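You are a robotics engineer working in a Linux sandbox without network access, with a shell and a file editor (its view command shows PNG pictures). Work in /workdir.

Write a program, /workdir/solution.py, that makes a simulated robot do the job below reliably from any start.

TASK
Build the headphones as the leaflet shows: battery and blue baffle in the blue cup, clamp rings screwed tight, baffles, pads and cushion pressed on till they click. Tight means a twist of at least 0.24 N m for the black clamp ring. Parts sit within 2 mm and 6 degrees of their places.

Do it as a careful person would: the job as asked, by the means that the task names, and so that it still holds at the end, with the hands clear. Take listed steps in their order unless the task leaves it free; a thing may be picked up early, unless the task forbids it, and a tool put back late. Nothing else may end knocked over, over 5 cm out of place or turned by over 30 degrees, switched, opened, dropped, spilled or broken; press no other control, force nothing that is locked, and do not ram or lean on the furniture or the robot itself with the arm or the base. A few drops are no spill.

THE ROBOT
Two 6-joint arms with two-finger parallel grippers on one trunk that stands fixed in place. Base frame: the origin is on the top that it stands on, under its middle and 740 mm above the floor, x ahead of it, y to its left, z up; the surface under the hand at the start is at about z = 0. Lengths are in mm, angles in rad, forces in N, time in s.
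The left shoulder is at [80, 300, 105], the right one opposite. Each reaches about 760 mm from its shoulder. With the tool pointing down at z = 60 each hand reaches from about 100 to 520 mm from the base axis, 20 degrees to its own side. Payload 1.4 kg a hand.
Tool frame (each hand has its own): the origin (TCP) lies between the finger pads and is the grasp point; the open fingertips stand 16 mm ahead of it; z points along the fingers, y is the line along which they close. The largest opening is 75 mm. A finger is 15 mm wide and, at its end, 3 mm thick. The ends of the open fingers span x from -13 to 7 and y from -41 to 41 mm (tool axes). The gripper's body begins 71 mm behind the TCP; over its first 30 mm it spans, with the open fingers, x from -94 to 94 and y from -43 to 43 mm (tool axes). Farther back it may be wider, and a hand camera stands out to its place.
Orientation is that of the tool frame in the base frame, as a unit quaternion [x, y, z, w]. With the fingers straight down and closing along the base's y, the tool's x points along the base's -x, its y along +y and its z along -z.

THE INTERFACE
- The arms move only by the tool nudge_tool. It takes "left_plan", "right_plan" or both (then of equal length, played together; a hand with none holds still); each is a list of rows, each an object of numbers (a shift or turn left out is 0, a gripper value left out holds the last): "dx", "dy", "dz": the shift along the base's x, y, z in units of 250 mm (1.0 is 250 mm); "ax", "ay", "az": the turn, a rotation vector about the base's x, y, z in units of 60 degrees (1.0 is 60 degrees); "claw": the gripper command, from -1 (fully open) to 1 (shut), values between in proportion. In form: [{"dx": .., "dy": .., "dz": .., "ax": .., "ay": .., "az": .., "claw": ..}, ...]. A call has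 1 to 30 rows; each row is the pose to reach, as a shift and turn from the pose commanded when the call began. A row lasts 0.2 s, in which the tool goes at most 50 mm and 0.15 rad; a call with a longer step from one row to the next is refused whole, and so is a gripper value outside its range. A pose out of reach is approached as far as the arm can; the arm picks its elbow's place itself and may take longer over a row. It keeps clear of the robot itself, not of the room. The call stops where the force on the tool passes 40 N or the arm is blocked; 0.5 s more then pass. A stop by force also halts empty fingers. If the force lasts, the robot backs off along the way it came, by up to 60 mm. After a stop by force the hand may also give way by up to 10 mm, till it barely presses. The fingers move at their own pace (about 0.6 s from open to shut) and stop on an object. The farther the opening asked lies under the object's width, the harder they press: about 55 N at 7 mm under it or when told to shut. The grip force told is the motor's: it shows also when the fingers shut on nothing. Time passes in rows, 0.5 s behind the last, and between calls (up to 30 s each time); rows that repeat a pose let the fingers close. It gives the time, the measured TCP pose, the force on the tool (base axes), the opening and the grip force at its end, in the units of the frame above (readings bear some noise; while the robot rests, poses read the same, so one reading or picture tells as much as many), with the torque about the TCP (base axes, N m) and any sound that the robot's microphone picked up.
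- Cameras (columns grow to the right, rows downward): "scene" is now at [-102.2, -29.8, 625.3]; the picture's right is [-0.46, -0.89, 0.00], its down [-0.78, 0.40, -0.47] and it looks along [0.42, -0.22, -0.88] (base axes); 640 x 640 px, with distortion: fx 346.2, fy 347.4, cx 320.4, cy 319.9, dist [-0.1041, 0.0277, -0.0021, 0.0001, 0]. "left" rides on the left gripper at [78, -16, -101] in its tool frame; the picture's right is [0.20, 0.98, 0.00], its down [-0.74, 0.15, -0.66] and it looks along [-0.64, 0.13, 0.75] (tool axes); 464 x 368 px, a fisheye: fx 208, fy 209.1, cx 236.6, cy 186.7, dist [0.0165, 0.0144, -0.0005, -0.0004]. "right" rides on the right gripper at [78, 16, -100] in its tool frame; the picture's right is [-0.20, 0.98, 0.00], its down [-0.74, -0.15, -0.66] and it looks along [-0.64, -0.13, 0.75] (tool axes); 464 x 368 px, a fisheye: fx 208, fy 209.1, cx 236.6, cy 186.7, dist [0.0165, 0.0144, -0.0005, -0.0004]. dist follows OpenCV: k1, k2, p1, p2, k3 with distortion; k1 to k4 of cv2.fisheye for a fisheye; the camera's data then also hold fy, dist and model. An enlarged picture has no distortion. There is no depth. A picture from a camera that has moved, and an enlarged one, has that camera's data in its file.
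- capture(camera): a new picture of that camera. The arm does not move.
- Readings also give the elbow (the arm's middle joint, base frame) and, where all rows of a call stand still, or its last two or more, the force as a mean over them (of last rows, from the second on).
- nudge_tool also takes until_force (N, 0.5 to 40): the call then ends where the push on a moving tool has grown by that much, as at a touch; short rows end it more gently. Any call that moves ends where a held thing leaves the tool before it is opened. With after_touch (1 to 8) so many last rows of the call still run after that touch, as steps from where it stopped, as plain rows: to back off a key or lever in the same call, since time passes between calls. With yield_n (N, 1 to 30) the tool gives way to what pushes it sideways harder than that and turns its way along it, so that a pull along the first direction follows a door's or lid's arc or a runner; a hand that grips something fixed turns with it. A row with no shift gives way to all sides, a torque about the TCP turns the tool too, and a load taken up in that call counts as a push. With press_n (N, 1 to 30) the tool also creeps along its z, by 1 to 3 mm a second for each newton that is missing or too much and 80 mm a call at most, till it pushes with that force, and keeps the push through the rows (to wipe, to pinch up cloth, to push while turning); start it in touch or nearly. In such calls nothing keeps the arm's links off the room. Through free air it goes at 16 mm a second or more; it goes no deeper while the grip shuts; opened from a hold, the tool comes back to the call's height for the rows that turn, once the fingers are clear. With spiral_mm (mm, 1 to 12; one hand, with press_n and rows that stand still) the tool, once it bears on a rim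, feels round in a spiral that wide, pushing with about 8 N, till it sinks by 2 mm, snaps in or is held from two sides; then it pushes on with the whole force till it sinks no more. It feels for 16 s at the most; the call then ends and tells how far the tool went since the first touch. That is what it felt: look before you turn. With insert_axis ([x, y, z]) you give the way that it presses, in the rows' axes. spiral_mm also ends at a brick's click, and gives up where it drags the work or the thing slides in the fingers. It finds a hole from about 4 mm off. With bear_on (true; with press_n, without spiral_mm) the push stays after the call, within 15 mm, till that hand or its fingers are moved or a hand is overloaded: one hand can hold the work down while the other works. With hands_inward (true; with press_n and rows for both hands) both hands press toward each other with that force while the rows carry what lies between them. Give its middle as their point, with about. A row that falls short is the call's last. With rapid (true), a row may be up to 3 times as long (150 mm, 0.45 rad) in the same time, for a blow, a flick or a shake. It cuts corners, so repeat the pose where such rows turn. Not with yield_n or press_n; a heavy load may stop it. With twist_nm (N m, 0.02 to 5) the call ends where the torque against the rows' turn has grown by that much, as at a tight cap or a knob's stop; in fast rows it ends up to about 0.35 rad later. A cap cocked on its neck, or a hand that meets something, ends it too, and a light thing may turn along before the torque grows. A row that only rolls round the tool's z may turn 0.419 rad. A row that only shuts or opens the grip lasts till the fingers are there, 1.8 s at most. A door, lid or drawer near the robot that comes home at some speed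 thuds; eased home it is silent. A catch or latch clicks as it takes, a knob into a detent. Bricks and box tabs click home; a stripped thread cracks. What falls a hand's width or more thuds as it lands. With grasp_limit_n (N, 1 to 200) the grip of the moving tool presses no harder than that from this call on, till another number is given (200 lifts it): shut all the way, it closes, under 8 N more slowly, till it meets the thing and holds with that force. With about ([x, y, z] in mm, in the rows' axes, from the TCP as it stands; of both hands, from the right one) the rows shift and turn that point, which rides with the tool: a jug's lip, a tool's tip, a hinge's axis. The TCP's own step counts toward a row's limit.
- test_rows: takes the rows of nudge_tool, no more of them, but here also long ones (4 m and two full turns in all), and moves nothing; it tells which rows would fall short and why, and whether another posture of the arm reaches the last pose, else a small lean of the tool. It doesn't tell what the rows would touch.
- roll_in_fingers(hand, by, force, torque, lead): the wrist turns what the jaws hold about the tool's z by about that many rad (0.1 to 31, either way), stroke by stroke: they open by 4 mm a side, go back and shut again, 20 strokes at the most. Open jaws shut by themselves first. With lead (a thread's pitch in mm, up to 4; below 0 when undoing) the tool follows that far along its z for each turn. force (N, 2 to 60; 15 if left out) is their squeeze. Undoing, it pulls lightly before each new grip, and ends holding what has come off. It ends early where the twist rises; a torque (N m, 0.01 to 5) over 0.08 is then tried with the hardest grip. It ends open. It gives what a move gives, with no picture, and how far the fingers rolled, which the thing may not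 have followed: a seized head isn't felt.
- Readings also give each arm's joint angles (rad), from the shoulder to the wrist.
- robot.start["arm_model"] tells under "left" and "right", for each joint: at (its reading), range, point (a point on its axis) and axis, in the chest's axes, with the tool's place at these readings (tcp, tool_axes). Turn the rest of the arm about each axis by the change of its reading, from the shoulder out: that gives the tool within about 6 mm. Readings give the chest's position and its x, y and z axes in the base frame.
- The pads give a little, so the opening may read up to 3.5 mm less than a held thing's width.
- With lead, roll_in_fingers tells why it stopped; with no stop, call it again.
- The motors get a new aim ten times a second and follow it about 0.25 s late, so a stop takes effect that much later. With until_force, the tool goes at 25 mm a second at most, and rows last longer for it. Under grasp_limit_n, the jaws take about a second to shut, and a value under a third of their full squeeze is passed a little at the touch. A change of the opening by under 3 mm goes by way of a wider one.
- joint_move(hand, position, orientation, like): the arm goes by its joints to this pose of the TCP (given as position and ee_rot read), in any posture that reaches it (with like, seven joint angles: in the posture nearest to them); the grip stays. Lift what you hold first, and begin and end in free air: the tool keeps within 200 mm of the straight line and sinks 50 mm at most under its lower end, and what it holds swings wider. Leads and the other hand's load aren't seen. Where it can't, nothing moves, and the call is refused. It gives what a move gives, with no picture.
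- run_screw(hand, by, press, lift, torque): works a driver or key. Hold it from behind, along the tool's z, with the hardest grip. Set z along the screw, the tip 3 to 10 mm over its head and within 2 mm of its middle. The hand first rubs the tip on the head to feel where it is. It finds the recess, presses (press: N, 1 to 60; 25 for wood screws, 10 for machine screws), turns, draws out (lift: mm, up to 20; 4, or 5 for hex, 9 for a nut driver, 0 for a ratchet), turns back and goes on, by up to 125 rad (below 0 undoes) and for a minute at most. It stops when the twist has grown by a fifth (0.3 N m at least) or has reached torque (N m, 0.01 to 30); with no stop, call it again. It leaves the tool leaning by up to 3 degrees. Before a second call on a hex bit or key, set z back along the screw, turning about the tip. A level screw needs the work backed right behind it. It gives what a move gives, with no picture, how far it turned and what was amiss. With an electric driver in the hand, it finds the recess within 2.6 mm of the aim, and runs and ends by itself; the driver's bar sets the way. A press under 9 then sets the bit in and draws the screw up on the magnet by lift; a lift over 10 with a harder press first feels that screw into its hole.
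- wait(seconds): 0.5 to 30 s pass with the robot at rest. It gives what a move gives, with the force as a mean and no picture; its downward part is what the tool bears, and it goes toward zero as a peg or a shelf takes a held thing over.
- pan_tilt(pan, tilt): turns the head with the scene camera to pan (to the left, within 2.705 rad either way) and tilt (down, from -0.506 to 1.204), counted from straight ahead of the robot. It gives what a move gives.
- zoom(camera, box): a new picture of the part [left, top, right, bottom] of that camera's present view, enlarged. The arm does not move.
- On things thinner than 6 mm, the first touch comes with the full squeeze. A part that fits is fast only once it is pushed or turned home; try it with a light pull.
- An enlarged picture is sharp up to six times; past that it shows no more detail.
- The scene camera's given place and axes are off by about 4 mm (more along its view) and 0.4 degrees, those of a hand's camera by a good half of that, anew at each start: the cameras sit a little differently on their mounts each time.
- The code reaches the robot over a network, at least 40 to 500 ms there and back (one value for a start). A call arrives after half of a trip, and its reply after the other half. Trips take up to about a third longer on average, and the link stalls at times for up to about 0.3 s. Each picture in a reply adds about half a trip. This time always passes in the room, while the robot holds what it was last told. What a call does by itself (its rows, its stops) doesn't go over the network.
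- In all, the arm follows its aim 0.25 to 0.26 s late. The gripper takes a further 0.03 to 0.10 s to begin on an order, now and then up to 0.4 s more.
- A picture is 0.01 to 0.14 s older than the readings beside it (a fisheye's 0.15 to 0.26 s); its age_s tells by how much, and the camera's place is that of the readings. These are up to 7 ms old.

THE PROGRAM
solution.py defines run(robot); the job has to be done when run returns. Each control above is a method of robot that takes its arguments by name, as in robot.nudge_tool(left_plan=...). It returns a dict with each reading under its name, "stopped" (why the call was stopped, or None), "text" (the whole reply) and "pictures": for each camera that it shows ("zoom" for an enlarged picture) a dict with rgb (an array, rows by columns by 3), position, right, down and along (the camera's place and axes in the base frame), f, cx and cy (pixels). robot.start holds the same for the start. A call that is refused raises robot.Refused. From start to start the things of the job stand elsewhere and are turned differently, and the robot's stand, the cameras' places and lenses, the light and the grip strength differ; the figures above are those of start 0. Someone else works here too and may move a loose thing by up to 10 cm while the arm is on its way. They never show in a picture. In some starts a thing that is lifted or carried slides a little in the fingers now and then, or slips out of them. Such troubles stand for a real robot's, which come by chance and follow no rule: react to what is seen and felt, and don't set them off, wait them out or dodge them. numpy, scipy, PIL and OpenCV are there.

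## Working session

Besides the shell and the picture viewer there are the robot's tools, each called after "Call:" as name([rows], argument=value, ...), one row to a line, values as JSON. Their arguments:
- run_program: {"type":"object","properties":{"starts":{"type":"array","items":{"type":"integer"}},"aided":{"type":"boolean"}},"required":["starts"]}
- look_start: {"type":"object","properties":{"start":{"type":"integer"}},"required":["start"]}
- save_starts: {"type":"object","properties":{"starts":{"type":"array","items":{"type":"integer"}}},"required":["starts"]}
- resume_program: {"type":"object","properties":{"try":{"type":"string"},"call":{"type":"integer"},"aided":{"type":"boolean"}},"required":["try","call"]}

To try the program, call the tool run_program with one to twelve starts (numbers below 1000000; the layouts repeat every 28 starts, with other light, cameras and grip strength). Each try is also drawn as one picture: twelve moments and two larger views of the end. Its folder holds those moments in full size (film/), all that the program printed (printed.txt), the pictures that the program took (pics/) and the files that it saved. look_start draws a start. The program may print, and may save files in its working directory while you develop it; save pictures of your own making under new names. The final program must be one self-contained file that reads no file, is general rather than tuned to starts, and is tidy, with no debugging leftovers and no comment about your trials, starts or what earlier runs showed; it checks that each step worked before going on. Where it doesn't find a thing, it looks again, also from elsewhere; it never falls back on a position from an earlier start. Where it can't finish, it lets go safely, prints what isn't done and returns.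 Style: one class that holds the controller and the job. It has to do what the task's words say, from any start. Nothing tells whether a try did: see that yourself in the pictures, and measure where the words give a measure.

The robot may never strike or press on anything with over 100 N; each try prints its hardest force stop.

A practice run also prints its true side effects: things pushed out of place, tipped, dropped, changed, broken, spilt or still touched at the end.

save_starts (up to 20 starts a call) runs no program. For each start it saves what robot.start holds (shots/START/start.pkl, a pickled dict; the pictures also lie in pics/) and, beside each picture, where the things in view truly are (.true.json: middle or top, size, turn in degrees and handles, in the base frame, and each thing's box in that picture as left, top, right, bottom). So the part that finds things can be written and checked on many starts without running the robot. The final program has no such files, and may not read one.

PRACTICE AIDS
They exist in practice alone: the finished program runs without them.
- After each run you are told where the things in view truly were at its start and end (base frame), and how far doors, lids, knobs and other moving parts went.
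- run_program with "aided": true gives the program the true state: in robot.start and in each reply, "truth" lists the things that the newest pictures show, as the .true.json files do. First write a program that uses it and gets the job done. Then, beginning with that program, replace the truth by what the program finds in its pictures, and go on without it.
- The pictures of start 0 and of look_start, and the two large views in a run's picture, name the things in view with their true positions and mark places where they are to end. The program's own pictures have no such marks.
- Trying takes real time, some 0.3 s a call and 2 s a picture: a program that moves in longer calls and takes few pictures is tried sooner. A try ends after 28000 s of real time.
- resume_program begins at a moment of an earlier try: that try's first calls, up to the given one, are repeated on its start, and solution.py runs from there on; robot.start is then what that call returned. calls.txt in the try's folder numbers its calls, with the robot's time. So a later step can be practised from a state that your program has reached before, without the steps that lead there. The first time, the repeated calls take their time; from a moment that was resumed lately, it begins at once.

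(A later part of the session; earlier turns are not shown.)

```bash
cd /workdir; cat src/80_find.py src/90_job.py
```

```text
    # ------------------------------------------------------------ finding things

    def table_points(self, low, high):
        """A grid on the board and the table between two corners, but for the cups and the leaflet."""
        points = grid(low, high)
        points[:, 2] = BOARD_TOP * on_board(self.board, points)
        x, y, _ = abs(carry(inv(self.place_pose('blue')), points) + [0, 66, 0]).T
        ahead = carry(inv(self.board), points)[:, 0]
        return points[(np.hypot(x, y - 66) > 45) & ((ahead < 160) | (y > 230))]

    def in_sight(self, view, points):
        """Which points are in a view and not behind an arm."""
        camera = view.pose[:3, 3]
        seen = in_frame(view, project(view, points), 25)
        links = np.vstack([np.vstack([skeleton(arm.chain, arm.q), carry(self.tool(arm), hand_points(0)[-26:])])
                           for arm in self.arms]) - camera
        links = links[norm(links, axis=1) > 150]
        rays, lengths = unit(points - camera), norm(points - camera, axis=1)
        for link in links:
            along = np.clip(rays @ link, 0, lengths)
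            seen &= link @ link + along * (along - 2 * rays @ link) > 40 ** 2
        seen[seen] = unblocked(view, points[seen])
        return seen

    def fit_frame(self, view, guesses):
        found = locate(view, Record(model=frame_shape(BARE), symmetry=1), guesses, 25, (15, 15, 8, .01, .01, .08))
        T = found.pose
        ray = T[:3, 3] - view.pose[:3, 3]
        return pose(T[:3, 3] + ray * (BOARD_TOP - T[2, 3]) / ray[2]) @ yaw(np.arctan2(T[1, 0], T[0, 0])), found.score

    def find_frame(self):
        """Finds the headphone frame by its dark cups: first roughly, then with the arms out of the way."""
        for y in 0, -250, 250:
            whole = self.face(np.array([330., y, 0]))
            points = grid((120, -600), (520, 600)) + OVER + [0, 0, BOARD_TOP]
            spots = likely_spots(whole, CUP, points[in_frame(whole, project(whole, points))])
            for _, (point, _) in zip(range(5), spots):
                view = self.picture('scene', whole, point + [50, 0, 0], 210)
                guesses = [pose((*point[:2], BOARD_TOP)) @ yaw(angle) @ inv(PLACES[place])
                           for place in TINT for angle in (0, -.15, .15)]
                board, score = self.fit_frame(view, guesses)
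                if score > .3:
                    self.board = board
                    for arm in self.arms:
                        self.park(arm)
                    view = self.picture('scene', self.face(board[:3, 3]), board[:3, 3], 160)
                    self.board, score = self.fit_frame(view, [board])
                    if score > .6:
                        self.doubt[30:, 30:] = spread(1, 1, .01)
                        return
                    break
        self.board = None
        raise Setback('the headphone frame is not to be seen')

    def guesses(self, kind, point):
        """The ways in which a part may lie at a point: flat, or tipped over a near edge of the board."""
        tips = [np.eye(4)]
        for angle in np.arange(4) * pi / 2:
            out, axis = (self.board @ yaw(angle))[:3, :2].T
            if np.diff(on_board(self.board, point + np.outer([-kind.radius - 6, 14], out)) * 1) < 0:
                tips += [pose(turn=axis * np.arctan(slope / kind.radius)) for slope in (5, 10, 17)]
        turns = np.arange(12 // kind.symmetry or 1) * pi / 6
        return [self.rest(kind, pose(point) @ tip @ yaw(angle) @ pose(turn=(0, lean, 0)) @ pose(-kind.middle))
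                for tip in tips for angle in turns for lean in kind.leans]

    def missing(self, name):
        return sum(step[0] == name for step in self.steps) - sum(part.name == name for part in self.loose)

    def note(self, name, T, merit):
        """Enters a part that was seen, unless better ones were seen in its place or of its kind."""
        kind = KINDS[name]
        part = Record(name=name, kind=kind, pose=T, merit=merit, sure=False)
        rivals = [other for other in self.loose if norm(middle(other) - middle(part)) < max(kind.slim, other.kind.slim)]
        if all(other.merit < merit for other in rivals):
            self.loose = [other for other in self.loose if not any(other is rival for rival in rivals)] + [part]
            if self.missing(name) < 0:
                self.drop(min((other for other in self.loose if other.name == name), key=lambda other: other.merit))

    def drop(self, part):
        self.loose = [other for other in self.loose if other is not part]

    def search(self, view, points):
        """Notes the parts that a view shows at some points.  Tells which of the points it shows."""
        seen = self.in_sight(view, points)
        for name, kind in KINDS.items():
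            spots = likely_spots(view, kind, points[seen] + [0, 0, .8 * kind.height], self.board)
            for _, (point, likeness) in zip(range(3 * (name in dict(self.steps))), spots):
                if any(norm(middle(part) - point) < part.kind.slim + 8 and part.merit > 1.45 for part in self.loose):
                    continue
                found = locate(view, kind, self.guesses(kind, point), kind.radius / 3 + 5, (5, 5, 5, .05, .05, .2))
                T = found.pose
                for _ in range(2):
                    ray = T[:3, 3] - view.pose[:3, 3]
                    T = pose(ray * (self.rest(kind, T) - T)[2, 3] / ray[2]) @ T
                if found.score > .3 and found.score + likeness > 1.15:
                    self.note(name, T, found.score + likeness)
        return seen

    def survey(self, wanted):
        """Looks for the parts: from the head, then with the hands where the head can't see and, if one of the
        wanted kind is still missing, everywhere."""
        for arm in self.arms:
            self.park(arm)
        points = self.table_points((-70, self.board[1, 3] - 500), (660, self.board[1, 3] + 500))
        whole, unseen = self.face(self.board[:3, 3]), np.ones(len(points), bool)
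        for x, y in product((-220, 80), (-300, 0, 300)):
            unseen &= ~self.search(self.picture('scene', whole, carry(self.board, np.array([x, y, 0])), 230), points)
        for todo, names in (unseen, list(KINDS)), (np.ones(len(points), bool), [wanted]):
            todo &= (points[:, 0] > -20) & (points[:, 0] < 620) & (abs(points[:, 1] - self.board[1, 3]) < 450)
            while todo.sum() > 150 and any(self.missing(name) > 0 for name in names):
                few = points[todo][::todo.sum() // 300 + 1]
                point = few[np.exp(-(norm(few[:, None] - few, axis=-1) / 90) ** 2).sum(1).argmax()]
                gap = norm(points - point, axis=1)
                todo &= gap > 50
                try:
                    arm = self.hover(self.arms, point, (110, 150))
                except Setback:
                    self.recover()
                else:
                    todo[gap < 220] &= ~self.search(self.look(arm), points[gap < 220]) | (gap[gap < 220] > 170)

    # ------------------------------------------------------------ handling

    def choose(self, name, place):
        """The part for a place: one that already lies there, else the one on that side."""
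        if self.missing(name) > 0:
            self.survey(name)
        parts = [part for part in self.loose if part.name == name]
        if not parts:
            raise Setback(f'no {name} is to be seen')
        return max(parts, key=lambda part: (self.lies_at(part, place), middle(part)[1] * PLACES[place][1, 3]))

    def approach(self, part, goal):
        """Brings a hand over a part.  Returns the grip to take, the part's pose as seen, and the pose at which it
        has to be set down on its way (None if that grip takes it to its goal)."""
        for _ in range(4):
            options, stop = self.options(part.kind, part.pose, goal, part), None
            if not options and not part.sure:
                self.see(self.hover(self.arms, middle(part), (65, 100)), part)
                continue
            if not options:
                stop = self.stopover(part, goal)
                options = self.options(part.kind, part.pose, pose((0, 0, 1.5)) @ stop, part)
            option = self.travel(options, 75)
            seen = self.see(option.arm, part)
            T = part.pose @ option.hold
            if norm(change(option.pose, T) * LEVER) < 30:
                if self.strain(option.arm, T[None], 35, option.width + 10, part)[0] < option.pick + 1.5:
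                    return option, seen, stop
        raise Setback(f'no sure grip on the {part.name}')

    def pick(self, part, option, seen):
        """Takes up a part from just over it, after one more look."""
        arm, kind = option.arm, part.kind
        T = seen @ option.hold
        above = carry(seen, kind.skin)[:, 2].max() - carry(T, TIP)[2] + 8
        self.glide(arm, backed_off(T, above), 12, option.width + 10)
        seen = self.see(arm, part)
        if norm(change(T, seen @ option.hold) * LEVER) > 12:
            raise Setback(f'the {part.name} has moved')
        self.glide(arm, seen @ option.hold, 4)
        self.settle(arm, seen @ option.hold)
        self.jaws(arm, 0)
        arm.part, arm.held, arm.width, part.sure = part, inv(self.tool(arm)) @ seen, option.width, False
        self.feel(arm)
        self.glide(arm, pose((0, 0, 22)) @ self.tool(arm), 7)
        self.feel(arm)
        T = self.tool(arm) @ arm.held
        view = self.look(arm, carry(T, kind.middle), kind.radius + 12)
        found = locate(view, kind, [T], 5, (1.5, 1.5, 1.5, .04, .04, .04))
        if found.score > .35:
            arm.held = inv(self.tool(arm)) @ found.pose

    def bring(self, arm, goals, rise):
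        """Carries the part in a hand to rise mm over the handiest of some poses, and returns that."""
        poses = goals @ inv(arm.held)
        costs = self.strain(arm, poses, rise, arm.width + 3, arm.part, 3) + np.arange(len(poses)) / 500
        choice = self.travel(self.ranked(arm, poses, costs, rise))
        self.feel(arm)
        return choice.pose @ arm.held

    def let_go(self, arm):
        """Opens the fingers a little, draws them off the part and opens them fully."""
        part, arm.part = arm.part, None
        part.pose = self.tool(arm) @ arm.held
        self.relax(arm)
        self.jaws(arm, arm.width + 5)
        self.glide(arm, backed_off(self.tool(arm), 38), 8)
        self.jaws(arm, 75)
        return part

    def set_down(self, arm, goals):
        kind = arm.part.kind
        goal = self.bring(arm, pose((0, 0, 1.5)) @ goals, 15)
        self.check_hold(arm, self.look(arm, carry(self.tool(arm) @ arm.held, kind.middle), kind.radius + 12))
        self.glide(arm, aligned(kind, pose((0, 0, -1.5)) @ goal, self.tool(arm) @ arm.held) @ inv(arm.held), 3)
        self.let_go(arm)

    def put_aside(self, arm):
        """Sets the part in a hand down on a free spot of the board, as it hangs."""
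        part = arm.part
        part.pose = self.tool(arm) @ arm.held
        hanging = pose(-middle(part)) @ part.pose
        self.set_down(arm, np.array([self.rest(part.kind, pose(spot) @ yaw(k * pi / 3) @ hanging)
                                     for spot in self.free_spots(part)[:80] for k in range(6)]))

    def press(self, arm, T):
        """Presses down at a tool pose, ever harder, till something clicks."""
        for force in 8, 14, 20, 26:
            if not self.clicked:
                self.follow(arm, self.trace(arm, [T] * 3), push=force)

    def insert(self, arm, place):
        """Seats the part in a hand.  While it is seen to stay proud or aside, lifts it and allows for that drift."""
        kind, drift = arm.part.kind, np.zeros(3)
        self.bring(arm, self.place_pose(place) @ kind.seat @ symmetries(kind), kind.entry + 12)
        self.glide(arm, pose((0, 0, kind.entry + 6)) @ self.sight(arm, place, 1), 3)
        T = self.sight(arm, place, .5)
        for tolerance in 1.1, 1.2, 1.3, 1.5, 1.7:
            T = pose(-drift) @ T
            if place == 'band':             # the cushion's thick side, which hangs lower, is led by the band
                for shift in (-2, 0, 29), (-2, 0, 22), (1.5, 0, 21):
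                    self.glide(arm, pose(shift) @ T, 2)
                self.wiggle(arm, T, 21, 12)
                self.glide(arm, pose((0, 0, -2)) @ T, 2)
            else:
                self.wiggle(arm, T, kind.entry + 3.5, kind.proud - 3)
            self.press(arm, self.tool(arm))
            self.doubt[30:, 30:] += spread(.7, .7, .006)
            if kind.clicks and self.clicked:
                return
            T = self.sight(arm, place, .5)
            off = change(T @ arm.held, self.tool(arm) @ arm.held)[:3]
            if self.clicked and max(norm(off[:2]), off[2] - kind.proud) < tolerance:
                return
            drift = np.clip(drift + off * [.7, .7, 0], -2.5, 2.5)
            self.glide(arm, pose((0, 0, kind.entry + 6) - drift) @ T, 3)
        raise Setback(f'the {arm.part.name} does not go into its place')

    def look_over(self, place):
        """Brings an empty hand over a place."""
        return self.hover(self.arms, carry(self.place_pose(place), OVER), (65, 110))

    def assemble(self, name, place):
        """Brings a part to its place, by way of a stopover if no one grip can, and checks that it sits there."""
        kind = KINDS[name]
        for arm in self.arms:
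            if arm.part:                    # after a setback: begin anew, with a free view of the place
                self.put_aside(arm)
                self.watch(self.look_over(place), place, 1)
        for _ in range(5):
            part = self.choose(name, place)
            if self.lies_at(part, place):
                if self.clicked if kind.clicks else self.examine(self.look_over(place), part, place, 1):
                    break
            option, seen, stop = self.approach(part, self.place_pose(place) @ kind.seat)
            self.pick(part, option, seen)
            if stop is not None:
                self.set_down(option.arm, stop @ symmetries(kind))
                continue
            self.insert(option.arm, place)
            self.let_go(option.arm)
            if kind.clicks or self.examine(option.arm, part, place, .7):
                break
        else:
            raise Setback(f'the {name} does not get to its place')
        self.drop(part)
        if place != 'band' and kind.seat[2, 3] > 20:
            self.models[place] = shape(*self.models[place].solids, *shifted(kind.model, kind.seat[:3, 3], kind.clicks))

    # ------------------------------------------------------------ screwing

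    def ring_poses(self, arm, place):
        """Upright tool poses round the ring of a cup, 0.1 rad apart, in the order in which they screw it down."""
        ring = self.place_pose(place) @ KINDS['ring'].seat
        outward = np.arctan2(*(ring[:2, 3] - arm.chain.base)[::-1])
        grip = grip_pose(pose((0, 0, 7)), 0)
        return np.array([pose(ring[:3, 3]) @ yaw(outward - angle) @ grip for angle in np.arange(-13, 14) * .1])

    def grip_ring(self, arm, place, share):
        """Brings the open fingers to the beginning of a stroke and shuts them on the ring."""
        self.watch(arm, place, share)
        poses = self.ring_poses(arm, place)
        self.glide(arm, poses[0], 5, 64)
        self.settle(arm, poses[0])
        self.jaws(arm, 0, 25)
        if abs(arm.opening - 53) > 4:
            raise Setback('the clamp ring is not between the fingers')
        self.follow(arm, self.trace(arm, poses[[0, 0]]), push=10)
        return poses

    def screw(self, place):
        """Runs the ring of a cup down, bearing on it so that its baffle stays clicked in, and tightens it."""
        arm = min(self.arms, key=lambda arm: norm(self.place_pose(place)[:2, 3] - arm.chain.base))
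        self.travel([Record(arm=arm, pose=self.ring_poses(arm, place)[0], rise=25)], 64)
        stiff = False
        for stroke in range(12):
            poses = self.grip_ring(arm, place, .7 if stroke else 1)
            if stiff:                       # the proof: a slow short turn has to meet the full twist
                path = self.trace(arm, [moved(poses[0], change(poses[0], poses[1]) * .4 * k) for k in range(1, 21)])
                tight = self.follow(arm, path, push=10, twist_nm=PROOF_TWIST)
            else:
                tight = self.follow(arm, self.trace(arm, poses[1:]), push=10, twist_nm=RUN_TWIST)
            done, stiff = stiff and tight, tight
            self.doubt[30:, 30:] += spread(.7, .7, .008)
            self.press(arm, self.tool(arm))
            self.relax(arm)
            self.jaws(arm, 64)
            if done and self.clicked:
                break
            here = norm(change(poses, self.tool(arm))[:, 3:], axis=1).argmin()
            self.follow(arm, self.trace(arm, pose((0, 0, 3)) @ poses[here::-1]))
        else:
            raise Setback('a clamp ring does not get tight')
        self.glide(arm, pose((0, 0, 35)) @ self.tool(arm), 8, 75)
        self.anchor(arm)
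        self.models[place] = shape(*self.models[place].solids, *CLAMP)
        self.watch(arm, place, 1)

    # ------------------------------------------------------------ the job

    def recover(self):
        """After a setback: lets go of what isn't properly held, and draws low hands up."""
        for part in self.loose:
            part.sure = False
        for arm in self.arms:
            if arm.part and (abs(arm.opening + 1 - arm.width) > 5 or arm.part.kind.clicks and self.clicked):
                part, arm.part = arm.part, None
                part.pose = self.rest(part.kind, self.tool(arm) @ arm.held)
            if not arm.part and arm.opening < 70:
                self.jaws(arm, arm.opening + 8)
            if carry(self.tool(arm), TIP)[2] < 70:
                self.call('nudge_tool', **{arm.name + '_plan': [{'dz': k * .032} for k in range(1, 6)]})
                arm.adrift = True
            if arm.adrift:
                self.anchor(arm)

    def attempt(self, action, *arguments):
        """Does a step, anew after each setback."""
        self.shunned = []
        for tries_left in range(7, -1, -1):
            try:
                if tries_left < 7:
                    self.recover()
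                return action(*arguments)
            except Setback:
                if not tries_left:
                    raise

    def prepare(self):
        if self.board is None:
            for arm in self.arms:
                self.anchor(arm)
            self.find_frame()
        for arm in self.arms:
            if not arm.calibrated:
                self.calibrate(arm)
        self.survey(self.steps[0][0])

    def withdraw(self):
        for arm in self.arms:
            if arm.part:
                self.put_aside(arm)
        for arm in self.arms:
            self.park(arm)

    def do_steps(self):
        while self.steps:
            name, place = self.steps[0]
            if name == 'screw':
                self.attempt(self.screw, place)
            else:
                self.clicked = not KINDS[name].clicks
                self.attempt(self.assemble, name, place)
            self.steps.pop(0)

    def build(self):
        try:
            self.attempt(self.prepare)
            self.do_steps()
            print('The headphones are built.')
        except Setback as setback:
            print(f'Gave up, as {setback}.  Not done:', ', '.join(f'{name} ({place})' for name, place in self.steps))
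        try:
            self.recover()
            if self.board is not None:
                self.attempt(self.withdraw)
        except Setback as setback:
            print(f'The hands are not drawn back, as {setback}.')


def run(robot):
    HeadphoneBuilder(robot).build()
```

```bash
cd /workdir; cat dev/lab.py dev/offl.py dev/truths.py dev/stub.py dev/core.py; ls dev runs | head -150; df -h /workdir | tail -1
```

```text
from core import *
import time,traceback
NAMES={'battery':'battery','module':'module','felt':'felt','blue baffle':'blue baffle','red baffle':'red baffle','driver':'driver','grille':'grille','clamp':'ring','ear pad':'pad','cushion':'cushion'}
D6=np.array([1,1,1,57.3,57.3,57.3])
def kind_of(t): return next((n for k,n in NAMES.items() if k in t['name']),None)
def true_pose(t):
    n=kind_of(t); return pose(t['centre'])@yaw(np.radians(t['yaw'])+(pi/2 if n=='cushion' else 0))@pose(-KINDS[n].middle)
class Base(HeadphoneBuilder):
    def __init__(s,robot):
        s.start_log(robot); super().__init__(robot)
    def start_log(s,robot):
        s.log=[]; s.views=[]; s.truth=robot.start.get('truth'); s.n=int(os.getcwd().split('start')[-1].split('_')[0]); s.f=open('log.txt','w'); s.tag=''
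    def p(s,*a): print('[%d %.0f]'%(len(s.log),s.readings['time_s']),*a,file=s.f,flush=True)
    def call(s,c,**k):
        r=super().call(c,**k)
        if r.get('truth'): s.truth=r['truth']
        s.log.append(dict(c=c,k=k,r={a:b for a,b in r.items() if a!='pictures'},q=[a.q for a in s.arms],aim=[a.aim for a in s.arms]))
        known=('taken','time_s','left_','right_','chest','head','text','pictures','truth','stopped')
        ex={a:b for a,b in r.items() if not a.startswith(known) and 'joints allow' not in a and 'times; it has' not in a}
        if c!='test_rows' and (ex or r.get('stopped')): s.p('  !',c,r.get('stopped'),ex)
        if c=='test_rows' and 'fall short' in r['text']: s.p('  ! test',r['text'][:160])
        return r
    def picture(s,camera,view,point=None,radius=None):
        v=super().picture(camera,view,point,radius); v.i=len(s.log); v.raw=v.lens['rgb']; s.last_view=v; fn=sys._getframe(2).f_code.co_name
        arm=[a for a in s.arms if a.name==camera]
        s.views.append(dict(i=v.i,cam=camera,pose=v.pose,lens={k:x for k,x in v.lens.items() if k!='rgb'},tag=s.tag,fn=fn,point=point,qs=[a.q for a in s.arms],error=s.error,truth=s.truth,**(dict(q=arm[0].q,tool=s.tool(arm[0]),mount=arm[0].mount,opening=arm[0].opening,held=arm[0].held) if arm else {})))
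        return v
    def show(s,v,items,tag=''): cv2.imwrite('v%03d_%s.jpg'%(v.i,tag),drawv(v,items,1,v.rgb.shape[0]!=640)[...,::-1],[1,88])
    def save(s): pickle.dump(dict(log=s.log,views=s.views,board=s.board,error=s.error,doubt=s.doubt,chains=[a.chain for a in s.arms]),open('data.pkl','wb'))

def loadrun(name):
    d='/workdir/runs/'+name; D=Record(**pickle.load(open(d+'/data.pkl','rb'))); D.dir=d; D.n=int(name.split('start')[-1].split('_')[0]); return D
def getv(D,m):
    f=sorted(glob.glob(D.dir+'/pics/*.png'),key=lambda f:int(os.path.basename(f).split('_')[0]))[-len(D.views):][[x['i'] for x in D.views].index(m['i'])]; raw=cv2.imread(f)[...,::-1].copy()
    v=Record(**m); v.raw=raw; v.lens=dict(v.lens,rgb=raw); v.rgb=cv2.GaussianBlur(raw.astype(np.float32),(0,0),.7); v.blockers=[]; v.softened={}
    if 'tool' in m: v.blockers=[lambda p:hand_distance(carry(inv(m['tool']),p),m['opening'])-.6]
    return v

STATE=('error','doubt','arms','board','loose','models','steps','clicked','shunned')
class Lab(Base):
    """the real program with logging, pictures and checkpoints"""
    stop_at=None
    @classmethod
    def make(cls,robot):
        if robot.start['time_s']<1: return cls(robot)
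        b=cls.__new__(cls); b.start_log(robot); b.robot=robot
        fs=glob.glob('/workdir/runs/*_start%d/ck/*.pkl'%b.n); f=min(fs,key=lambda f:(round(abs(float(os.path.basename(f)[:-4])-robot.start['time_s']),1),-os.path.getmtime(f)))
        st=pickle.load(open(f,'rb')); robot.start.setdefault('pictures',{})['scene']=st.pop('scene'); b.__dict__.update(st); b.read(robot.start); b.p('resumed',f,b.steps[:1]); b.resumed=True
        for p in b.loose: p.kind=KINDS[p.name]
        return b
    def ck(s):
        os.makedirs('ck',exist_ok=True); st={k:getattr(s,k) for k in STATE}; st['scene']={'position':s.robot.start['pictures']['scene']['position']}
        pickle.dump(st,open('ck/%.1f.pkl'%s.readings['time_s'],'wb'))
    def attempt(s,action,*a):
        if action.__name__=='prepare' and getattr(s,'resumed',0): return
        if s.stop_at is not None and len(STEPS)-len(s.steps)>=s.stop_at and a: raise Setback('stop_at')
        if a: s.call('wait',seconds=.5); s.ck()
        s.p('STEP',action.__name__,*a,'cpu %.0f'%time.process_time()); s.tag=str(a[0] if a else '')
        def act(*a):
            try: return action(*a)
            except Setback as e: s.p('SETBACK',e,[f.name for f in traceback.extract_tb(e.__traceback__)][2:-1]); raise
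        return super().attempt(act,*a)
    def near(s,name,p,r=60): return [(t['centre'],t['tilt']) for t in s.truth or [] if kind_of(t)==name and norm(np.array(t['centre'][:2])-p[:2])<r]
    def fit_frame(s,v,g): r=super().fit_frame(v,g); s.p('frame',r[0][:2,3],'%.2f %.2f'%(np.degrees(np.arctan2(r[0][1,0],r[0][0,0])),r[1])); return r
    def survey(s,w):
        n=len(s.views); super().survey(w); s.p('survey',len(s.views)-n,'views; missing',{k:s.missing(k) for k in KINDS if s.missing(k)},[(p.name,round(float(p.merit),2)) for p in s.loose if p.merit<1.4])
    def find_fingers(s,arm): m=arm.mount; r=super().find_fingers(arm); s.p('fingers',arm.name,r,change(m,arm.mount)[:3],'%.2f'%LAST[0].score); return r
    def fix(s,arm,v):
        place=min(PLACES,key=lambda p:norm((s.place_pose(p)-s.tool(arm))[:2,3])); wide=v.lens.get('model')=='fisheye'
        T=inv(s.place_pose(place))@s.tool(arm); r=super().fix(arm,v); d=change(T,inv(s.place_pose(place))@s.tool(arm))*D6
        s.p(' fix','W' if wide else 'c',place,r,'%.2f %d'%(LAST[0].score,LAST[0].count),d[:3].round(1),'%.1f'%norm(d[3:]),'F',(s.error[30:]*[1,1,57.3]).round(1))
        s.views[-1].update(fixed=v.pose,frame=s.frame_pose(),left=len(s.steps))
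        if wide or not arm.part: s.show(v,[(frame_shape(s.models),s.frame_pose())],'fix')
        return r
    def see(s,arm,part):
        P=part.pose; n=len(s.views); s.first=None
        try: r=super().see(arm,part); s.p(' see',part.name,arm.name,'%.2f'%LAST[0].score,(change(P,r)*D6).round(1),'tilt %.0f'%np.degrees(tilt(r)),'dz %.1f'%(r-s.rest(part.kind,r))[2,3]); s.views[-1].update(name=part.name,found=r,guess=P); s.show(s.last_view,[(part.kind.model,r)],'see'); return r
        except Setback: s.p(' see FAILED',part.name,middle(part),s.near(part.name,middle(part),150)); raise
    def approach(s,part,goal):
        o,seen,stop=r=super().approach(part,goal); s.p(' option',o.arm.name,'cost %.1f pick %.1f pitch %.2f'%(o.cost,o.pick,tilt(o.hold@pose(turn=(pi,0,0)))),'at',middle(part).round(),'stop',None if stop is None else stop[:3,3].round()); return r
    def pick(s,part,o,seen):
        super().pick(part,o,seen); a=o.arm; s.p(' held %.2f'%LAST[0].score,(change(inv(o.hold),a.held)*D6).round(1),a.opening); s.views[-1].update(name=part.name,found=s.tool(a)@a.held); s.show(s.last_view,[(part.kind.model,s.tool(a)@a.held)],'held')
    def check_hold(s,arm,v):
        H=arm.held
        try: super().check_hold(arm,v)
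        finally:
            s.hold_score=LAST[0].score
            if arm.held is not H: s.p(' SLID',(change(H,arm.held)*D6).round(1))
    def sight(s,arm,place,share):
        try: T=super().sight(arm,place,share); s.p(' off %.2f'%s.hold_score,(change(T@arm.held,s.tool(arm)@arm.held)*D6).round(1)); return T
        finally: v=s.last_view; v.blockers=v.blockers[:1]; s.show(v,[(arm.part.kind.model,s.tool(arm)@arm.held)],'sight')
    def examine(s,arm,part,place,share):
        r=super().examine(arm,part,place,share); K=part.kind; S=aligned(K,s.place_pose(place)@K.seat,part.pose)
        s.p('EXAMINE',part.name,r,'%.2f'%LAST[0].score,(change(S,part.pose)*D6).round(1),s.near(part.name,S[:3,3])); s.show(s.last_view,[(K.model,part.pose)],'exam'); return r
    def grip_ring(s,arm,place,share):
        r=super().grip_ring(arm,place,share); s.p(' ring',arm.name,arm.opening,[(t['name'][:6],t['centre'],t['yaw']) for t in s.truth or [] if ('clamp' in t['name'] or 'baffle' in t['name']) and norm(np.array(t['centre'][:2])-s.place_pose(place)[:2,3])<30]); return r
    def follow(s,arm,path,*a,**k):
        q=arm.q; r=super().follow(arm,path,*a,**k)
        if 'twist_nm' in k: s.p(' stroke',k['twist_nm'],r,'dq6 %.2f'%(arm.q[5]-q[5]),s.readings[arm.name+'_torque'],s.readings[arm.name+'_force'])
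        return r
import core
LAST=[None]; _fit=core.fit
def _logged(*a,**k): LAST[0]=_fit(*a,**k); return LAST[0]
core.fit=_logged
def lab_run(robot,stop_at=None,cls=Lab):
    b=cls.make(robot); b.stop_at=stop_at
    try: b.build()
    except Exception: b.p(traceback.format_exc()[-1200:])
    finally:
        b.p('END cpu %.0f'%time.process_time(),b.steps[:1]); b.save(); robot.pan_tilt(pan=2.5,tilt=-.5)
import sys; sys.path.insert(0,'/workdir/dev')
from lab import *
def from_ck(run,k=-1):
    fs=sorted(glob.glob('/workdir/runs/%s/ck/*.pkl'%run),key=lambda f:float(os.path.basename(f)[:-4])); st=pickle.load(open(fs[k],'rb'))
    b=HeadphoneBuilder.__new__(HeadphoneBuilder); st.pop('scene'); b.__dict__.update(st); D=loadrun(run)
    for p in b.loose: p.kind=KINDS[p.name]
    return b,D
import pickle,numpy as np,json,glob
def truths(n):
    T={}
    for f in glob.glob(f'/workdir/shots/{n}/**/*.true.json',recursive=True):
        d=json.load(open(f)); d=d if isinstance(d,list) else d.get('things',d)
        for t in d: T[(t['name'],tuple(t['centre']))]=t
    T=list(T.values()); B=[t for t in T if 'board' in t['name']]; F=[t for t in T if 'frame' in t['name']]; b=[t for t in T if 'battery' in t['name']]
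    F=np.array(F[0]['centre'][:2]) if F else np.array(B[0]['centre'][:2])+[8,0] if B else np.array(b[0]['centre'][:2])+[130,-150]
    return F,T
import os,sys; os.environ['OMP_NUM_THREADS']=os.environ['OPENBLAS_NUM_THREADS']='1'; sys.path.insert(0,'/workdir/dev')
from lab import lab_run
def run(robot): lab_run(robot)
import glob,pickle,sys,os
_src=''.join(open(f).read() for f in sorted(glob.glob('/workdir/src/*.py')))
import linecache; linecache.cache['SRC']=(len(_src),None,_src.splitlines(True),'SRC'); exec(compile(_src,'SRC','exec'))
from mont import mont
np.set_printoptions(precision=2,suppress=True,linewidth=220)
def V(c):
    v=Record(lens={k:c[k] for k in c if k!='rgb'},raw=c['rgb'],rgb=cv2.GaussianBlur(c['rgb'].astype(np.float32),(0,0),.7),pose=axes_pose(c['position'],[c['right'],c['down'],c['along']]),blockers=[])
    return v
def drawv(v,items,scale=1.5,flip=True):
    im=cv2.resize(np.clip(getattr(v,'raw',v.rgb),0,255).astype(np.uint8),None,fx=scale,fy=scale,interpolation=cv2.INTER_CUBIC)
    for m,T in items:
        rows=outline(v,m,T) if isinstance(m,Record) else m
        if not len(rows): continue
        for u,w in zip((project(v,carry(T,rows[:,:3]))+.5)*scale-.5,rows[:,6:9]): cv2.circle(im,(int(u[0]*16),int(u[1]*16)),12,(0,255,0) if w.any() else (255,0,255),-1,cv2.LINE_AA,4)
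    return np.ascontiguousarray(im[::-1,::-1]) if flip else im
def loadv(tag):
    C=[]
    for n in(2,22,23,14):
        for p in pickle.load(open(f'/workdir/runs/006_start{n}/data.pkl','rb'))['pics']:
            if tag in p['tag']: v=V(p); v.n=n; v.P=p['P']; v.tag=p['tag']; v.true=[t for t in p['truth'] if norm(np.array(t['centre'])-p['P'])<3]; C.append(v)
    return C
def bundle(C,build,g,free,its=6,prior=spread(20,20,20,.1,.1,.1),reaches=(4,3,2,2,1.5,1.5,1.5,1.5,1.5,1.5),quiet=False):
    """C: views with .T ; build(g dict)->shape"""
    g=dict(g); ng=len(free); h=np.array([.01]*3+[1e-4]*3)
    def pts(m,v,T,idx,flip):
        e=m.edges[idx]; sight=unit(e[:,:3]-carry(inv(T),v.pose[:3,3])); side=unit(np.cross(e[:,3:6],sight))*flip
        return e[:,:3]+e[:,12:13]*side
    for it in range(its):
        n=ng+6*len(C); A=np.zeros((n,n)); B=np.zeros(n); rs=[]; m=build(g); ms=[]
        for k in free:
            for d in(.002,-.002,.0002,-.0002):
                mm=build({**g,k:g[k]+d})
                if len(mm.edges)==len(m.edges): break
            ms.append((mm,d))
        for k,v in enumerate(C):
            T=v.T; rows=outline(v,m,T,2000); U,N,ok=find_edges(v,rows,T,reaches[it]); ok=ok>1.5; rows,U,N=rows[ok],U[ok],N[ok]
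            e=m.edges; sight=unit(e[:,:3]-carry(inv(T),v.pose[:3,3])); side=unit(np.cross(e[:,3:6],sight)); fl=np.where(dot(side,e[:,6:9]+e[:,9:12])<0,-1,1)[:,None]
            from scipy.spatial import cKDTree
            idx=cKDTree(e[:,:3]+e[:,12:13]*side*fl).query(rows[:,:3])[1]
            f=lambda x,mm:dot(project(v,carry(T@pose(x[:3],x[3:]),pts(mm,v,T,idx,fl[idx])))-U,N)
            z=np.zeros(6); r=f(z,m); J=np.stack([(f(z,mm)-r)/d for mm,d in ms]+[(f(np.eye(6)[j]*h[j],m)-r)/h[j] for j in range(6)],1)
            w=1/(1+(r/max(reaches[it]/3,.5))**2); I=np.r_[:ng,ng+6*k:ng+6*k+6]
            A[np.ix_(I,I)]+=J.T@(J*w[:,None]); B[I]+=J.T@(w*r); rs.append(r)
        A+=np.diag(np.r_[np.ones(ng)*2,np.tile(1/np.diag(prior),len(C))]); x=-np.linalg.solve(A,B)
        for j,k in enumerate(free): g[k]+=x[j]
        for k,v in enumerate(C): v.T=v.T@pose(x[ng+6*k:ng+6*k+3],x[ng+6*k+3:ng+6*k+6])
    sd=np.sqrt(np.diag(inv(A))[:ng])
    print(', '.join('%s=%.2f(%.2f)'%(k,g[k],s) for k,s in zip(free,sd)),'med',np.median(abs(np.concatenate(rs))).round(3)); return g
def multi(v,m,T,prior,starts,reach=50):
    o=[fit(v,m,slide(v,m,T@s,reach),prior,most=150) for s in starts]; b=max(o,key=lambda f:f.score)
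    return fit(v,m,b.pose,prior,(3,2,1.5))
def bundle2(C,build,g,free,reaches=(5,4,3,2,2,1.5,1.5,1.5),sig=(1.,1,1,.004,.004,1e-4),common=(5,5,5,.003,.003,1e-4),only=None):
    """views carry .T0 (nominal pose of the shape); poses = T0 * (common + own)"""
    from scipy.spatial import cKDTree
    g=dict(g); ng=len(free); h=np.array([.01]*3+[1e-4]*3); X=np.array([getattr(v,'x',np.zeros(6)) for v in C]); c=X.mean(0); W=1/np.square(sig); g={k:x+.0137 for k,x in g.items()}
    def pts(m,v,T,idx,flip):
        e=m.edges[idx]; sight=unit(e[:,:3]-carry(inv(T),v.pose[:3,3])); return e[:,:3]+e[:,12:13]*unit(np.cross(e[:,3:6],sight))*flip
    for reach in reaches:
        n=ng+6+6*len(C); A=np.zeros((n,n)); B=np.zeros(n); rs=[]; m=build(g); ms=[]
        for k in free:
            for d in(.002,-.002,.0002,-.0002):
                mm=build({**g,k:g[k]+d})
                if len(mm.edges)==len(m.edges): break
            ms.append((mm,d))
        for k,v in enumerate(C):
            P=lambda x:v.T0@pose(x[:3],x[3:]); T=P(X[k]); rows=outline(v,m,T,2000); U,N,ok=find_edges(v,rows,T,reach); ok=ok>1.5; rows,U,N=rows[ok],U[ok],N[ok]
            e=m.edges; sight=unit(e[:,:3]-carry(inv(T),v.pose[:3,3])); side=unit(np.cross(e[:,3:6],sight)); fl=np.where(dot(side,e[:,6:9]+e[:,9:12])<0,-1,1)[:,None]
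            idx=cKDTree(e[:,:3]+e[:,12:13]*side*fl).query(rows[:,:3])[1]
            f=lambda x,mm:dot(project(v,carry(P(X[k]+x),pts(mm,v,T,idx,fl[idx])))-U,N)
            z=np.zeros(6); r=f(z,m); J=np.stack([(f(z,mm)-r)/d for mm,d in ms]+[(f(np.eye(6)[j]*h[j],m)-r)/h[j] for j in range(6)],1)
            w=.3/(1+(r/max(reach/3,.5))**2); o=ng+6+6*k; I=np.r_[:ng,o:o+6]; A[np.ix_(I,I)]+=J.T@(J*w[:,None]); B[I]+=J.T@(w*r); rs.append(r)
            Jp=np.c_[-np.eye(6),np.eye(6)]; I=np.r_[ng:ng+6,o:o+6]; A[np.ix_(I,I)]+=Jp.T@(Jp*W[:,None]); B[I]+=Jp.T@(W*(X[k]-c))
        A[:ng,:ng]+=np.eye(ng); A[ng:ng+6,ng:ng+6]+=np.diag(1/np.square(common)); B[ng:ng+6]+=c/np.square(common); x=-np.linalg.solve(A,B)
        for j,k in enumerate(free): g[k]+=x[j]
        c=c+x[ng:ng+6]; X=X+x[ng+6:].reshape(-1,6)
    for v,x in zip(C,X): v.x=x; v.T=v.T0@pose(x[:3],x[3:])
    sd=np.sqrt(np.diag(inv(A))[:ng]); print(', '.join('%s=%.2f(%.2f)'%(k,g[k],s) for k,s in zip(free,sd)),'med',np.median(abs(np.concatenate(rs))).round(3),'common',c*[1,1,1,57,57,57],'sd',X.std(0)*[1,1,1,57,57,57]); return g
def section(C,rr,zz,path,scale=14,near=None):
    """edge evidence for circles (r,z) about the shape's axis"""
    a=np.linspace(0,2*pi,120,endpoint=False); R,Z=np.meshgrid(rr,zz); S=np.zeros(R.shape)
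    for v in C:
        P=np.stack([R[...,None]*np.cos(a),R[...,None]*np.sin(a),Z[...,None]+0*a],-1); u=project(v,carry(v.T,P)); t=unit(np.roll(u,-1,2)-np.roll(u,1,2)); n=np.stack([t[...,1],-t[...,0]],-1)
        d=norm(sample(v.rgb,u+.6*n)-sample(v.rgb,u-.6*n),axis=-1); S+=np.sqrt(np.minimum(d,40)).mean(-1)
    S=(S-S.min())/np.ptp(S); k=scale*(rr[1]-rr[0]); im=cv2.applyColorMap(cv2.resize((S[::-1]**1.5*255).astype(np.uint8),None,fx=k,fy=k,interpolation=cv2.INTER_CUBIC),cv2.COLORMAP_INFERNO)
    for r in range(int(np.ceil(rr[0]/5))*5,int(rr[-1]),5): x=int((r-rr[0])*scale+k/2); cv2.line(im,(x,0),(x,im.shape[0]),(90,90,90)); cv2.putText(im,str(r),(x+2,12),0,.4,(255,255,255))
    for z in range(int(np.ceil(zz[0]/5))*5,int(zz[-1]),5): y=int((zz[-1]-z)*scale+k/2); cv2.line(im,(0,y),(im.shape[1],y),(90,90,90)); cv2.putText(im,str(z),(2,y-2),0,.4,(255,255,255))
    cv2.imwrite(path,im)
dev:
__pycache__
core.py
ed.py
exp20.py
exp27.py
lab.py
lg
mont.py
offl.py
seated.py
stub.py
truths.py
tsurvey.py
vm.py

runs:
003_start1
004_start2
005_start3
005_start4
006_start14
006_start2
006_start20
006_start22
006_start23
006_start7
007_start4
007_start7
008_start0
008_start2
008_start9
009_start0
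009_start2
009_start4
009_start9
010_start18
010_start20
011_start20
012_start20
013_start20
014_start20
015_start20
016_start20
017_start20
018_start20
019_start20
020_start20
021_start20
022_start20
023_start20
024_start28
024_start30
024_start33
024_start35
024_start39
024_start42
024_start45
024_start49
024_start50
024_start54
025_start46
025_start48
026_start36
026_start41
026_start46
026_start47
026_start48
026_start53
027_start41
027_start46
027_start48
027_start53
028_start36
028_start41
028_start46
028_start47
028_start48
028_start53
029_start56
029_start58
029_start59
029_start61
029_start63
029_start70
/dev/vda        252G  2.6G   79G   4% /
```

```bash
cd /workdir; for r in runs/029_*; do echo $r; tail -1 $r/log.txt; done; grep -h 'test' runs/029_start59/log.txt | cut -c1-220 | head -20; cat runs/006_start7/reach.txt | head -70
```

```text
runs/029_start56
[628 1086] END cpu 52 []
runs/029_start58
[94 154] END cpu 28 [('module', 'red')]
runs/029_start59
[131 157] END cpu 22 [('felt', 'red')]
runs/029_start61
[746 1516] END cpu 122 [('driver', 'blue')]
runs/029_start63
[978 1743] END cpu 79 [('ring', 'red')]
runs/029_start70
[122 206] END cpu 26 [('felt', 'red')]
[104 143]   ! test right hand would fall short: row 10, 11 (row 10: the arm would meet the robot's body; short by 10.0 mm and 0.087 rad; no clear posture reaches the last pose fro
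[105 143]   ! test right hand would fall short: row 9, 10, 11 (row 9: the arm would meet the robot's body; short by 6.0 mm and 0.017 rad; no clear posture reaches the last pose fr
[106 143]   ! test right hand would fall short: row 8, 9, 10 (row 8: the arm would meet the robot's body; short by 8.0 mm and 0.017 rad; no clear posture reaches the last pose fro
[114 157]   ! test left hand would fall short: row 13 (row 13: the arm would meet the other arm; short by 38.0 mm and 0.0 rad; no clear posture reaches the last pose from here; it
[115 157]   ! test left hand would fall short: row 11 (row 11: the arm would meet the other arm; short by 37.0 mm and 0.0 rad; no clear posture reaches the last pose from here; it
[116 157]   ! test left hand would fall short: row 12, 13 (row 12: the arm would meet the other arm; short by 13.0 mm and 0.017 rad; no clear posture reaches the last pose from he
[117 157]   ! test left hand would fall short: row 13, 14 (row 13: the arm would meet the other arm; short by 11.0 mm and 0.0 rad; no clear posture reaches the last pose from here
[118 157]   ! test left hand would fall short: row 12, 13 (row 12: the arm would meet the other arm; short by 4.0 mm and 0.0 rad; no clear posture reaches the last pose from here;
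[119 157]   ! test left hand would fall short: row 11 (row 11: the arm would meet the other arm; short by 37.0 mm and 0.0 rad; no clear posture reaches the last pose from here; it
[120 157]   ! test left hand would fall short: row 12, 13 (row 12: the arm would meet the other arm; short by 13.0 mm and 0.017 rad; no clear posture reaches the last pose from he
[121 157]   ! test left hand would fall short: row 13 (row 13: the arm would meet the other arm; short by 38.0 mm and 0.0 rad; no clear posture reaches the last pose from here; it
[122 157]   ! test left hand would fall short: row 13, 14 (row 13: the arm would meet the other arm; short by 11.0 mm and 0.0 rad; no clear posture reaches the last pose from here
[123 157]   ! test left hand would fall short: row 12, 13 (row 12: the arm would meet the other arm; short by 4.0 mm and 0.0 rad; no clear posture reaches the last pose from here;
[124 157]   ! test left hand would fall short: row 11 (row 11: the arm would meet the other arm; short by 37.0 mm and 0.0 rad; no clear posture reaches the last pose from here; it
[125 157]   ! test left hand would fall short: row 12, 13 (row 12: the arm would meet the other arm; short by 13.0 mm and 0.017 rad; no clear posture reaches the last pose from he
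[126 157]   ! test left hand would fall short: row 13 (row 13: the arm would meet the other arm; short by 38.0 mm and 0.0 rad; no clear posture reaches the last pose from here; it
[127 157]   ! test left hand would fall short: row 13, 14 (row 13: the arm would meet the other arm; short by 11.0 mm and 0.0 rad; no clear posture reaches the last pose from here
[128 157]   ! test left hand would fall short: row 12, 13 (row 12: the arm would meet the other arm; short by 4.0 mm and 0.0 rad; no clear posture reaches the last pose from here;
[129 157]   ! test left hand would fall short: row 11 (row 11: the arm would meet the other arm; short by 37.0 mm and 0.0 rad; no clear posture reaches the last pose from here; it
[130 157]   ! test left hand would fall short: row 12, 13 (row 12: the arm would meet the other arm; short by 13.0 mm and 0.017 rad; no clear posture reaches the last pose from he
0 90 ["row 2, 3 (row 2: the arm would meet the robot's body; short by 23.0 mm and 0.0 rad; no clear posture reaches the last pose from here; it does with the", 'every row is in reach', "row 2, 3 (row 2: the arm would meet the robot's body; short by 10.0 mm and 0.087 rad; no clear posture reaches the last pose from here; it does with t", "row 2, 3 (row 2: the arm would meet the robot's body; short by 9.0 mm and 0.087 rad; no clear posture reaches the last pose from here; it does with th", "row 2, 3 (row 2: the arm would meet the robot's body; short by 12.0 mm and 0.157 rad; no clear posture reaches the last pose from here; it does with t"]
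0 110 ["row 3 (row 3: the arm would meet the robot's body; short by 71.0 mm and 0.0 rad; no clear posture reaches the last pose from here; it does with the to", 'every row is in reach', 'every row is in reach', 'every row is in reach', "row 3 (row 3: the arm would meet the robot's body; short by 62.0 mm and 0.0 rad; no clear posture reaches the last pose from here; it does with the to"]
0 130 ["row 3 (row 3: the arm would meet the robot's body; short by 54.0 mm and 0.0 rad; no clear posture reaches the last pose from here; it does with the to", 'every row is in reach', 'every row is in reach', 'every row is in reach', 'every row is in reach']
0 150 ['every row is in reach', 'every row is in reach', 'every row is in reach', 'every row is in reach', 'every row is in reach']
0 170 ['every row is in reach', 'every row is in reach', 'every row is in reach', 'every row is in reach', 'every row is in reach']
-1.2 90 ["row 2, 3 (row 2: the arm would meet the robot's body; short by 54.0 mm and 0.0 rad; no clear posture reaches the last pose from here)", "row 2, 3 (row 2: the arm would meet the robot's body; short by 11.0 mm and 0.07 rad; no clear posture reaches the last pose from here; it does with th", "row 2, 3 (row 2: the arm would meet the robot's body; short by 35.0 mm and 0.332 rad; no clear posture reaches the last pose from here)", "row 2, 3 (row 2: the arm would meet the robot's body; short by 41.0 mm and 0.384 rad; no clear posture reaches the last pose from here)", "row 2, 3 (row 2: the arm would meet the robot's body; short by 43.0 mm and 0.541 rad; no clear posture reaches the last pose from here)"]
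-1.2 110 ["row 2, 3 (row 2: the arm would meet the robot's body; short by 35.0 mm and 0.0 rad; no clear posture reaches the last pose from here)", 'every row is in reach', "row 2, 3 (row 2: the arm would meet the robot's body; short by 20.0 mm and 0.227 rad; no clear posture reaches the last pose from here; it does with t", "row 2, 3 (row 2: the arm would meet the robot's body; short by 23.0 mm and 0.244 rad; no clear posture reaches the last pose from here)", "row 2, 3 (row 2: the arm would meet the robot's body; short by 23.0 mm and 0.332 rad; no clear posture reaches the last pose from here)"]
-1.2 130 ["row 2, 3 (row 2: the arm would meet the robot's body; short by 16.0 mm and 0.0 rad; no clear posture reaches the last pose from here; it does with the", 'every row is in reach', "row 2, 3 (row 2: the arm would meet the robot's body; short by 4.0 mm and 0.052 rad; no clear posture reaches the last pose from here; it does with th", "row 3 (row 3: the arm would meet the robot's body; short by 69.0 mm and 0.035 rad; no clear posture reaches the last pose from here)", "row 2, 3 (row 2: the arm would meet the robot's body; short by 6.0 mm and 0.105 rad; no clear posture reaches the last pose from here)"]
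-1.2 150 ["row 3 (row 3: the arm would meet the robot's body; short by 67.0 mm and 0.0 rad; no clear posture reaches the last pose from here; it does with the to", 'every row is in reach', 'every row is in reach', "row 3 (row 3: the arm would meet the robot's body; short by 57.0 mm and 0.0 rad; no clear posture reaches the last pose from here; it does with the to", "row 3 (row 3: the arm would meet the robot's body; short by 55.0 mm and 0.0 rad; no clear posture reaches the last pose from here; it does with the to"]
-1.2 170 ["row 3 (row 3: the arm would meet the robot's body; short by 42.0 mm and 0.0 rad; no clear posture reaches the last pose from here; it does with the to", 'every row is in reach', 'every row is in reach', "row 3 (row 3: the arm would meet the robot's body; short by 21.0 mm and 0.0 rad; no clear posture reaches the last pose from here; it does with the to", "row 3 (row 3: the arm would meet the robot's body; short by 4.0 mm and 0.0 rad; no clear posture reaches the last pose from here; it does with the too"]
1.2 90 ["row 3 (row 3: the arm would meet the robot's body; short by 64.0 mm and 0.0 rad; no clear posture reaches the last pose from here; it does with the to", "row 3 (row 3: the arm would meet the robot's body; short by 69.0 mm and 0.0 rad; no clear posture reaches the last pose from here)", "row 2, 3 (row 2: the arm would meet the robot's body; short by 3.0 mm and 0.035 rad; no clear posture reaches the last pose from here)", "row 3 (row 3: the arm would meet the robot's body; short by 70.0 mm and 0.017 rad; no clear posture reaches the last pose from here; it does with the ", 'row 2, 3 (row 2: joint 6 at its end (1 is at the shoulder); short by 69.0 mm and 1.885 rad; no clear posture reaches the last pose from here)']
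1.2 110 ["row 3 (row 3: the arm would meet the robot's body; short by 38.0 mm and 0.0 rad; no clear posture reaches the last pose from here; it does with the to", "row 3 (row 3: the arm would meet the robot's body; short by 67.0 mm and 0.0 rad; no clear posture reaches the last pose from here; it does with the to", "row 3 (row 3: the arm would meet the robot's body; short by 61.0 mm and 0.0 rad; no clear posture reaches the last pose from here)", "row 3 (row 3: the arm would meet the robot's body; short by 27.0 mm and 0.0 rad; no clear posture reaches the last pose from here; it does with the to", 'row 2, 3 (row 2: joint 6 at its end (1 is at the shoulder); short by 62.0 mm and 1.902 rad; no clear posture reaches the last pose from here)']
1.2 130 ['every row is in reach', 'every row is in reach', "row 3 (row 3: the arm would meet the robot's body; short by 25.0 mm and 0.0 rad; no clear posture reaches the last pose from here; it does with the to", 'every row is in reach', 'row 2, 3 (row 2: joint 6 at its end (1 is at the shoulder); short by 53.0 mm and 1.92 rad; no clear posture reaches the last pose from here; it does w']
1.2 150 ['every row is in reach', 'every row is in reach', 'every row is in reach', 'every row is in reach', 'row 2, 3 (row 2: joint 6 at its end (1 is at the shoulder); short by 45.0 mm and 1.937 rad; no clear posture reaches the last pose from here; it does ']
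1.2 170 ['every row is in reach', 'every row is in reach', 'every row is in reach', 'every row is in reach', 'row 2, 3 (row 2: joint 6 at its end (1 is at the shoulder); short by 36.0 mm and 1.937 rad; no clear posture reaches the last pose from here; it does ']
```

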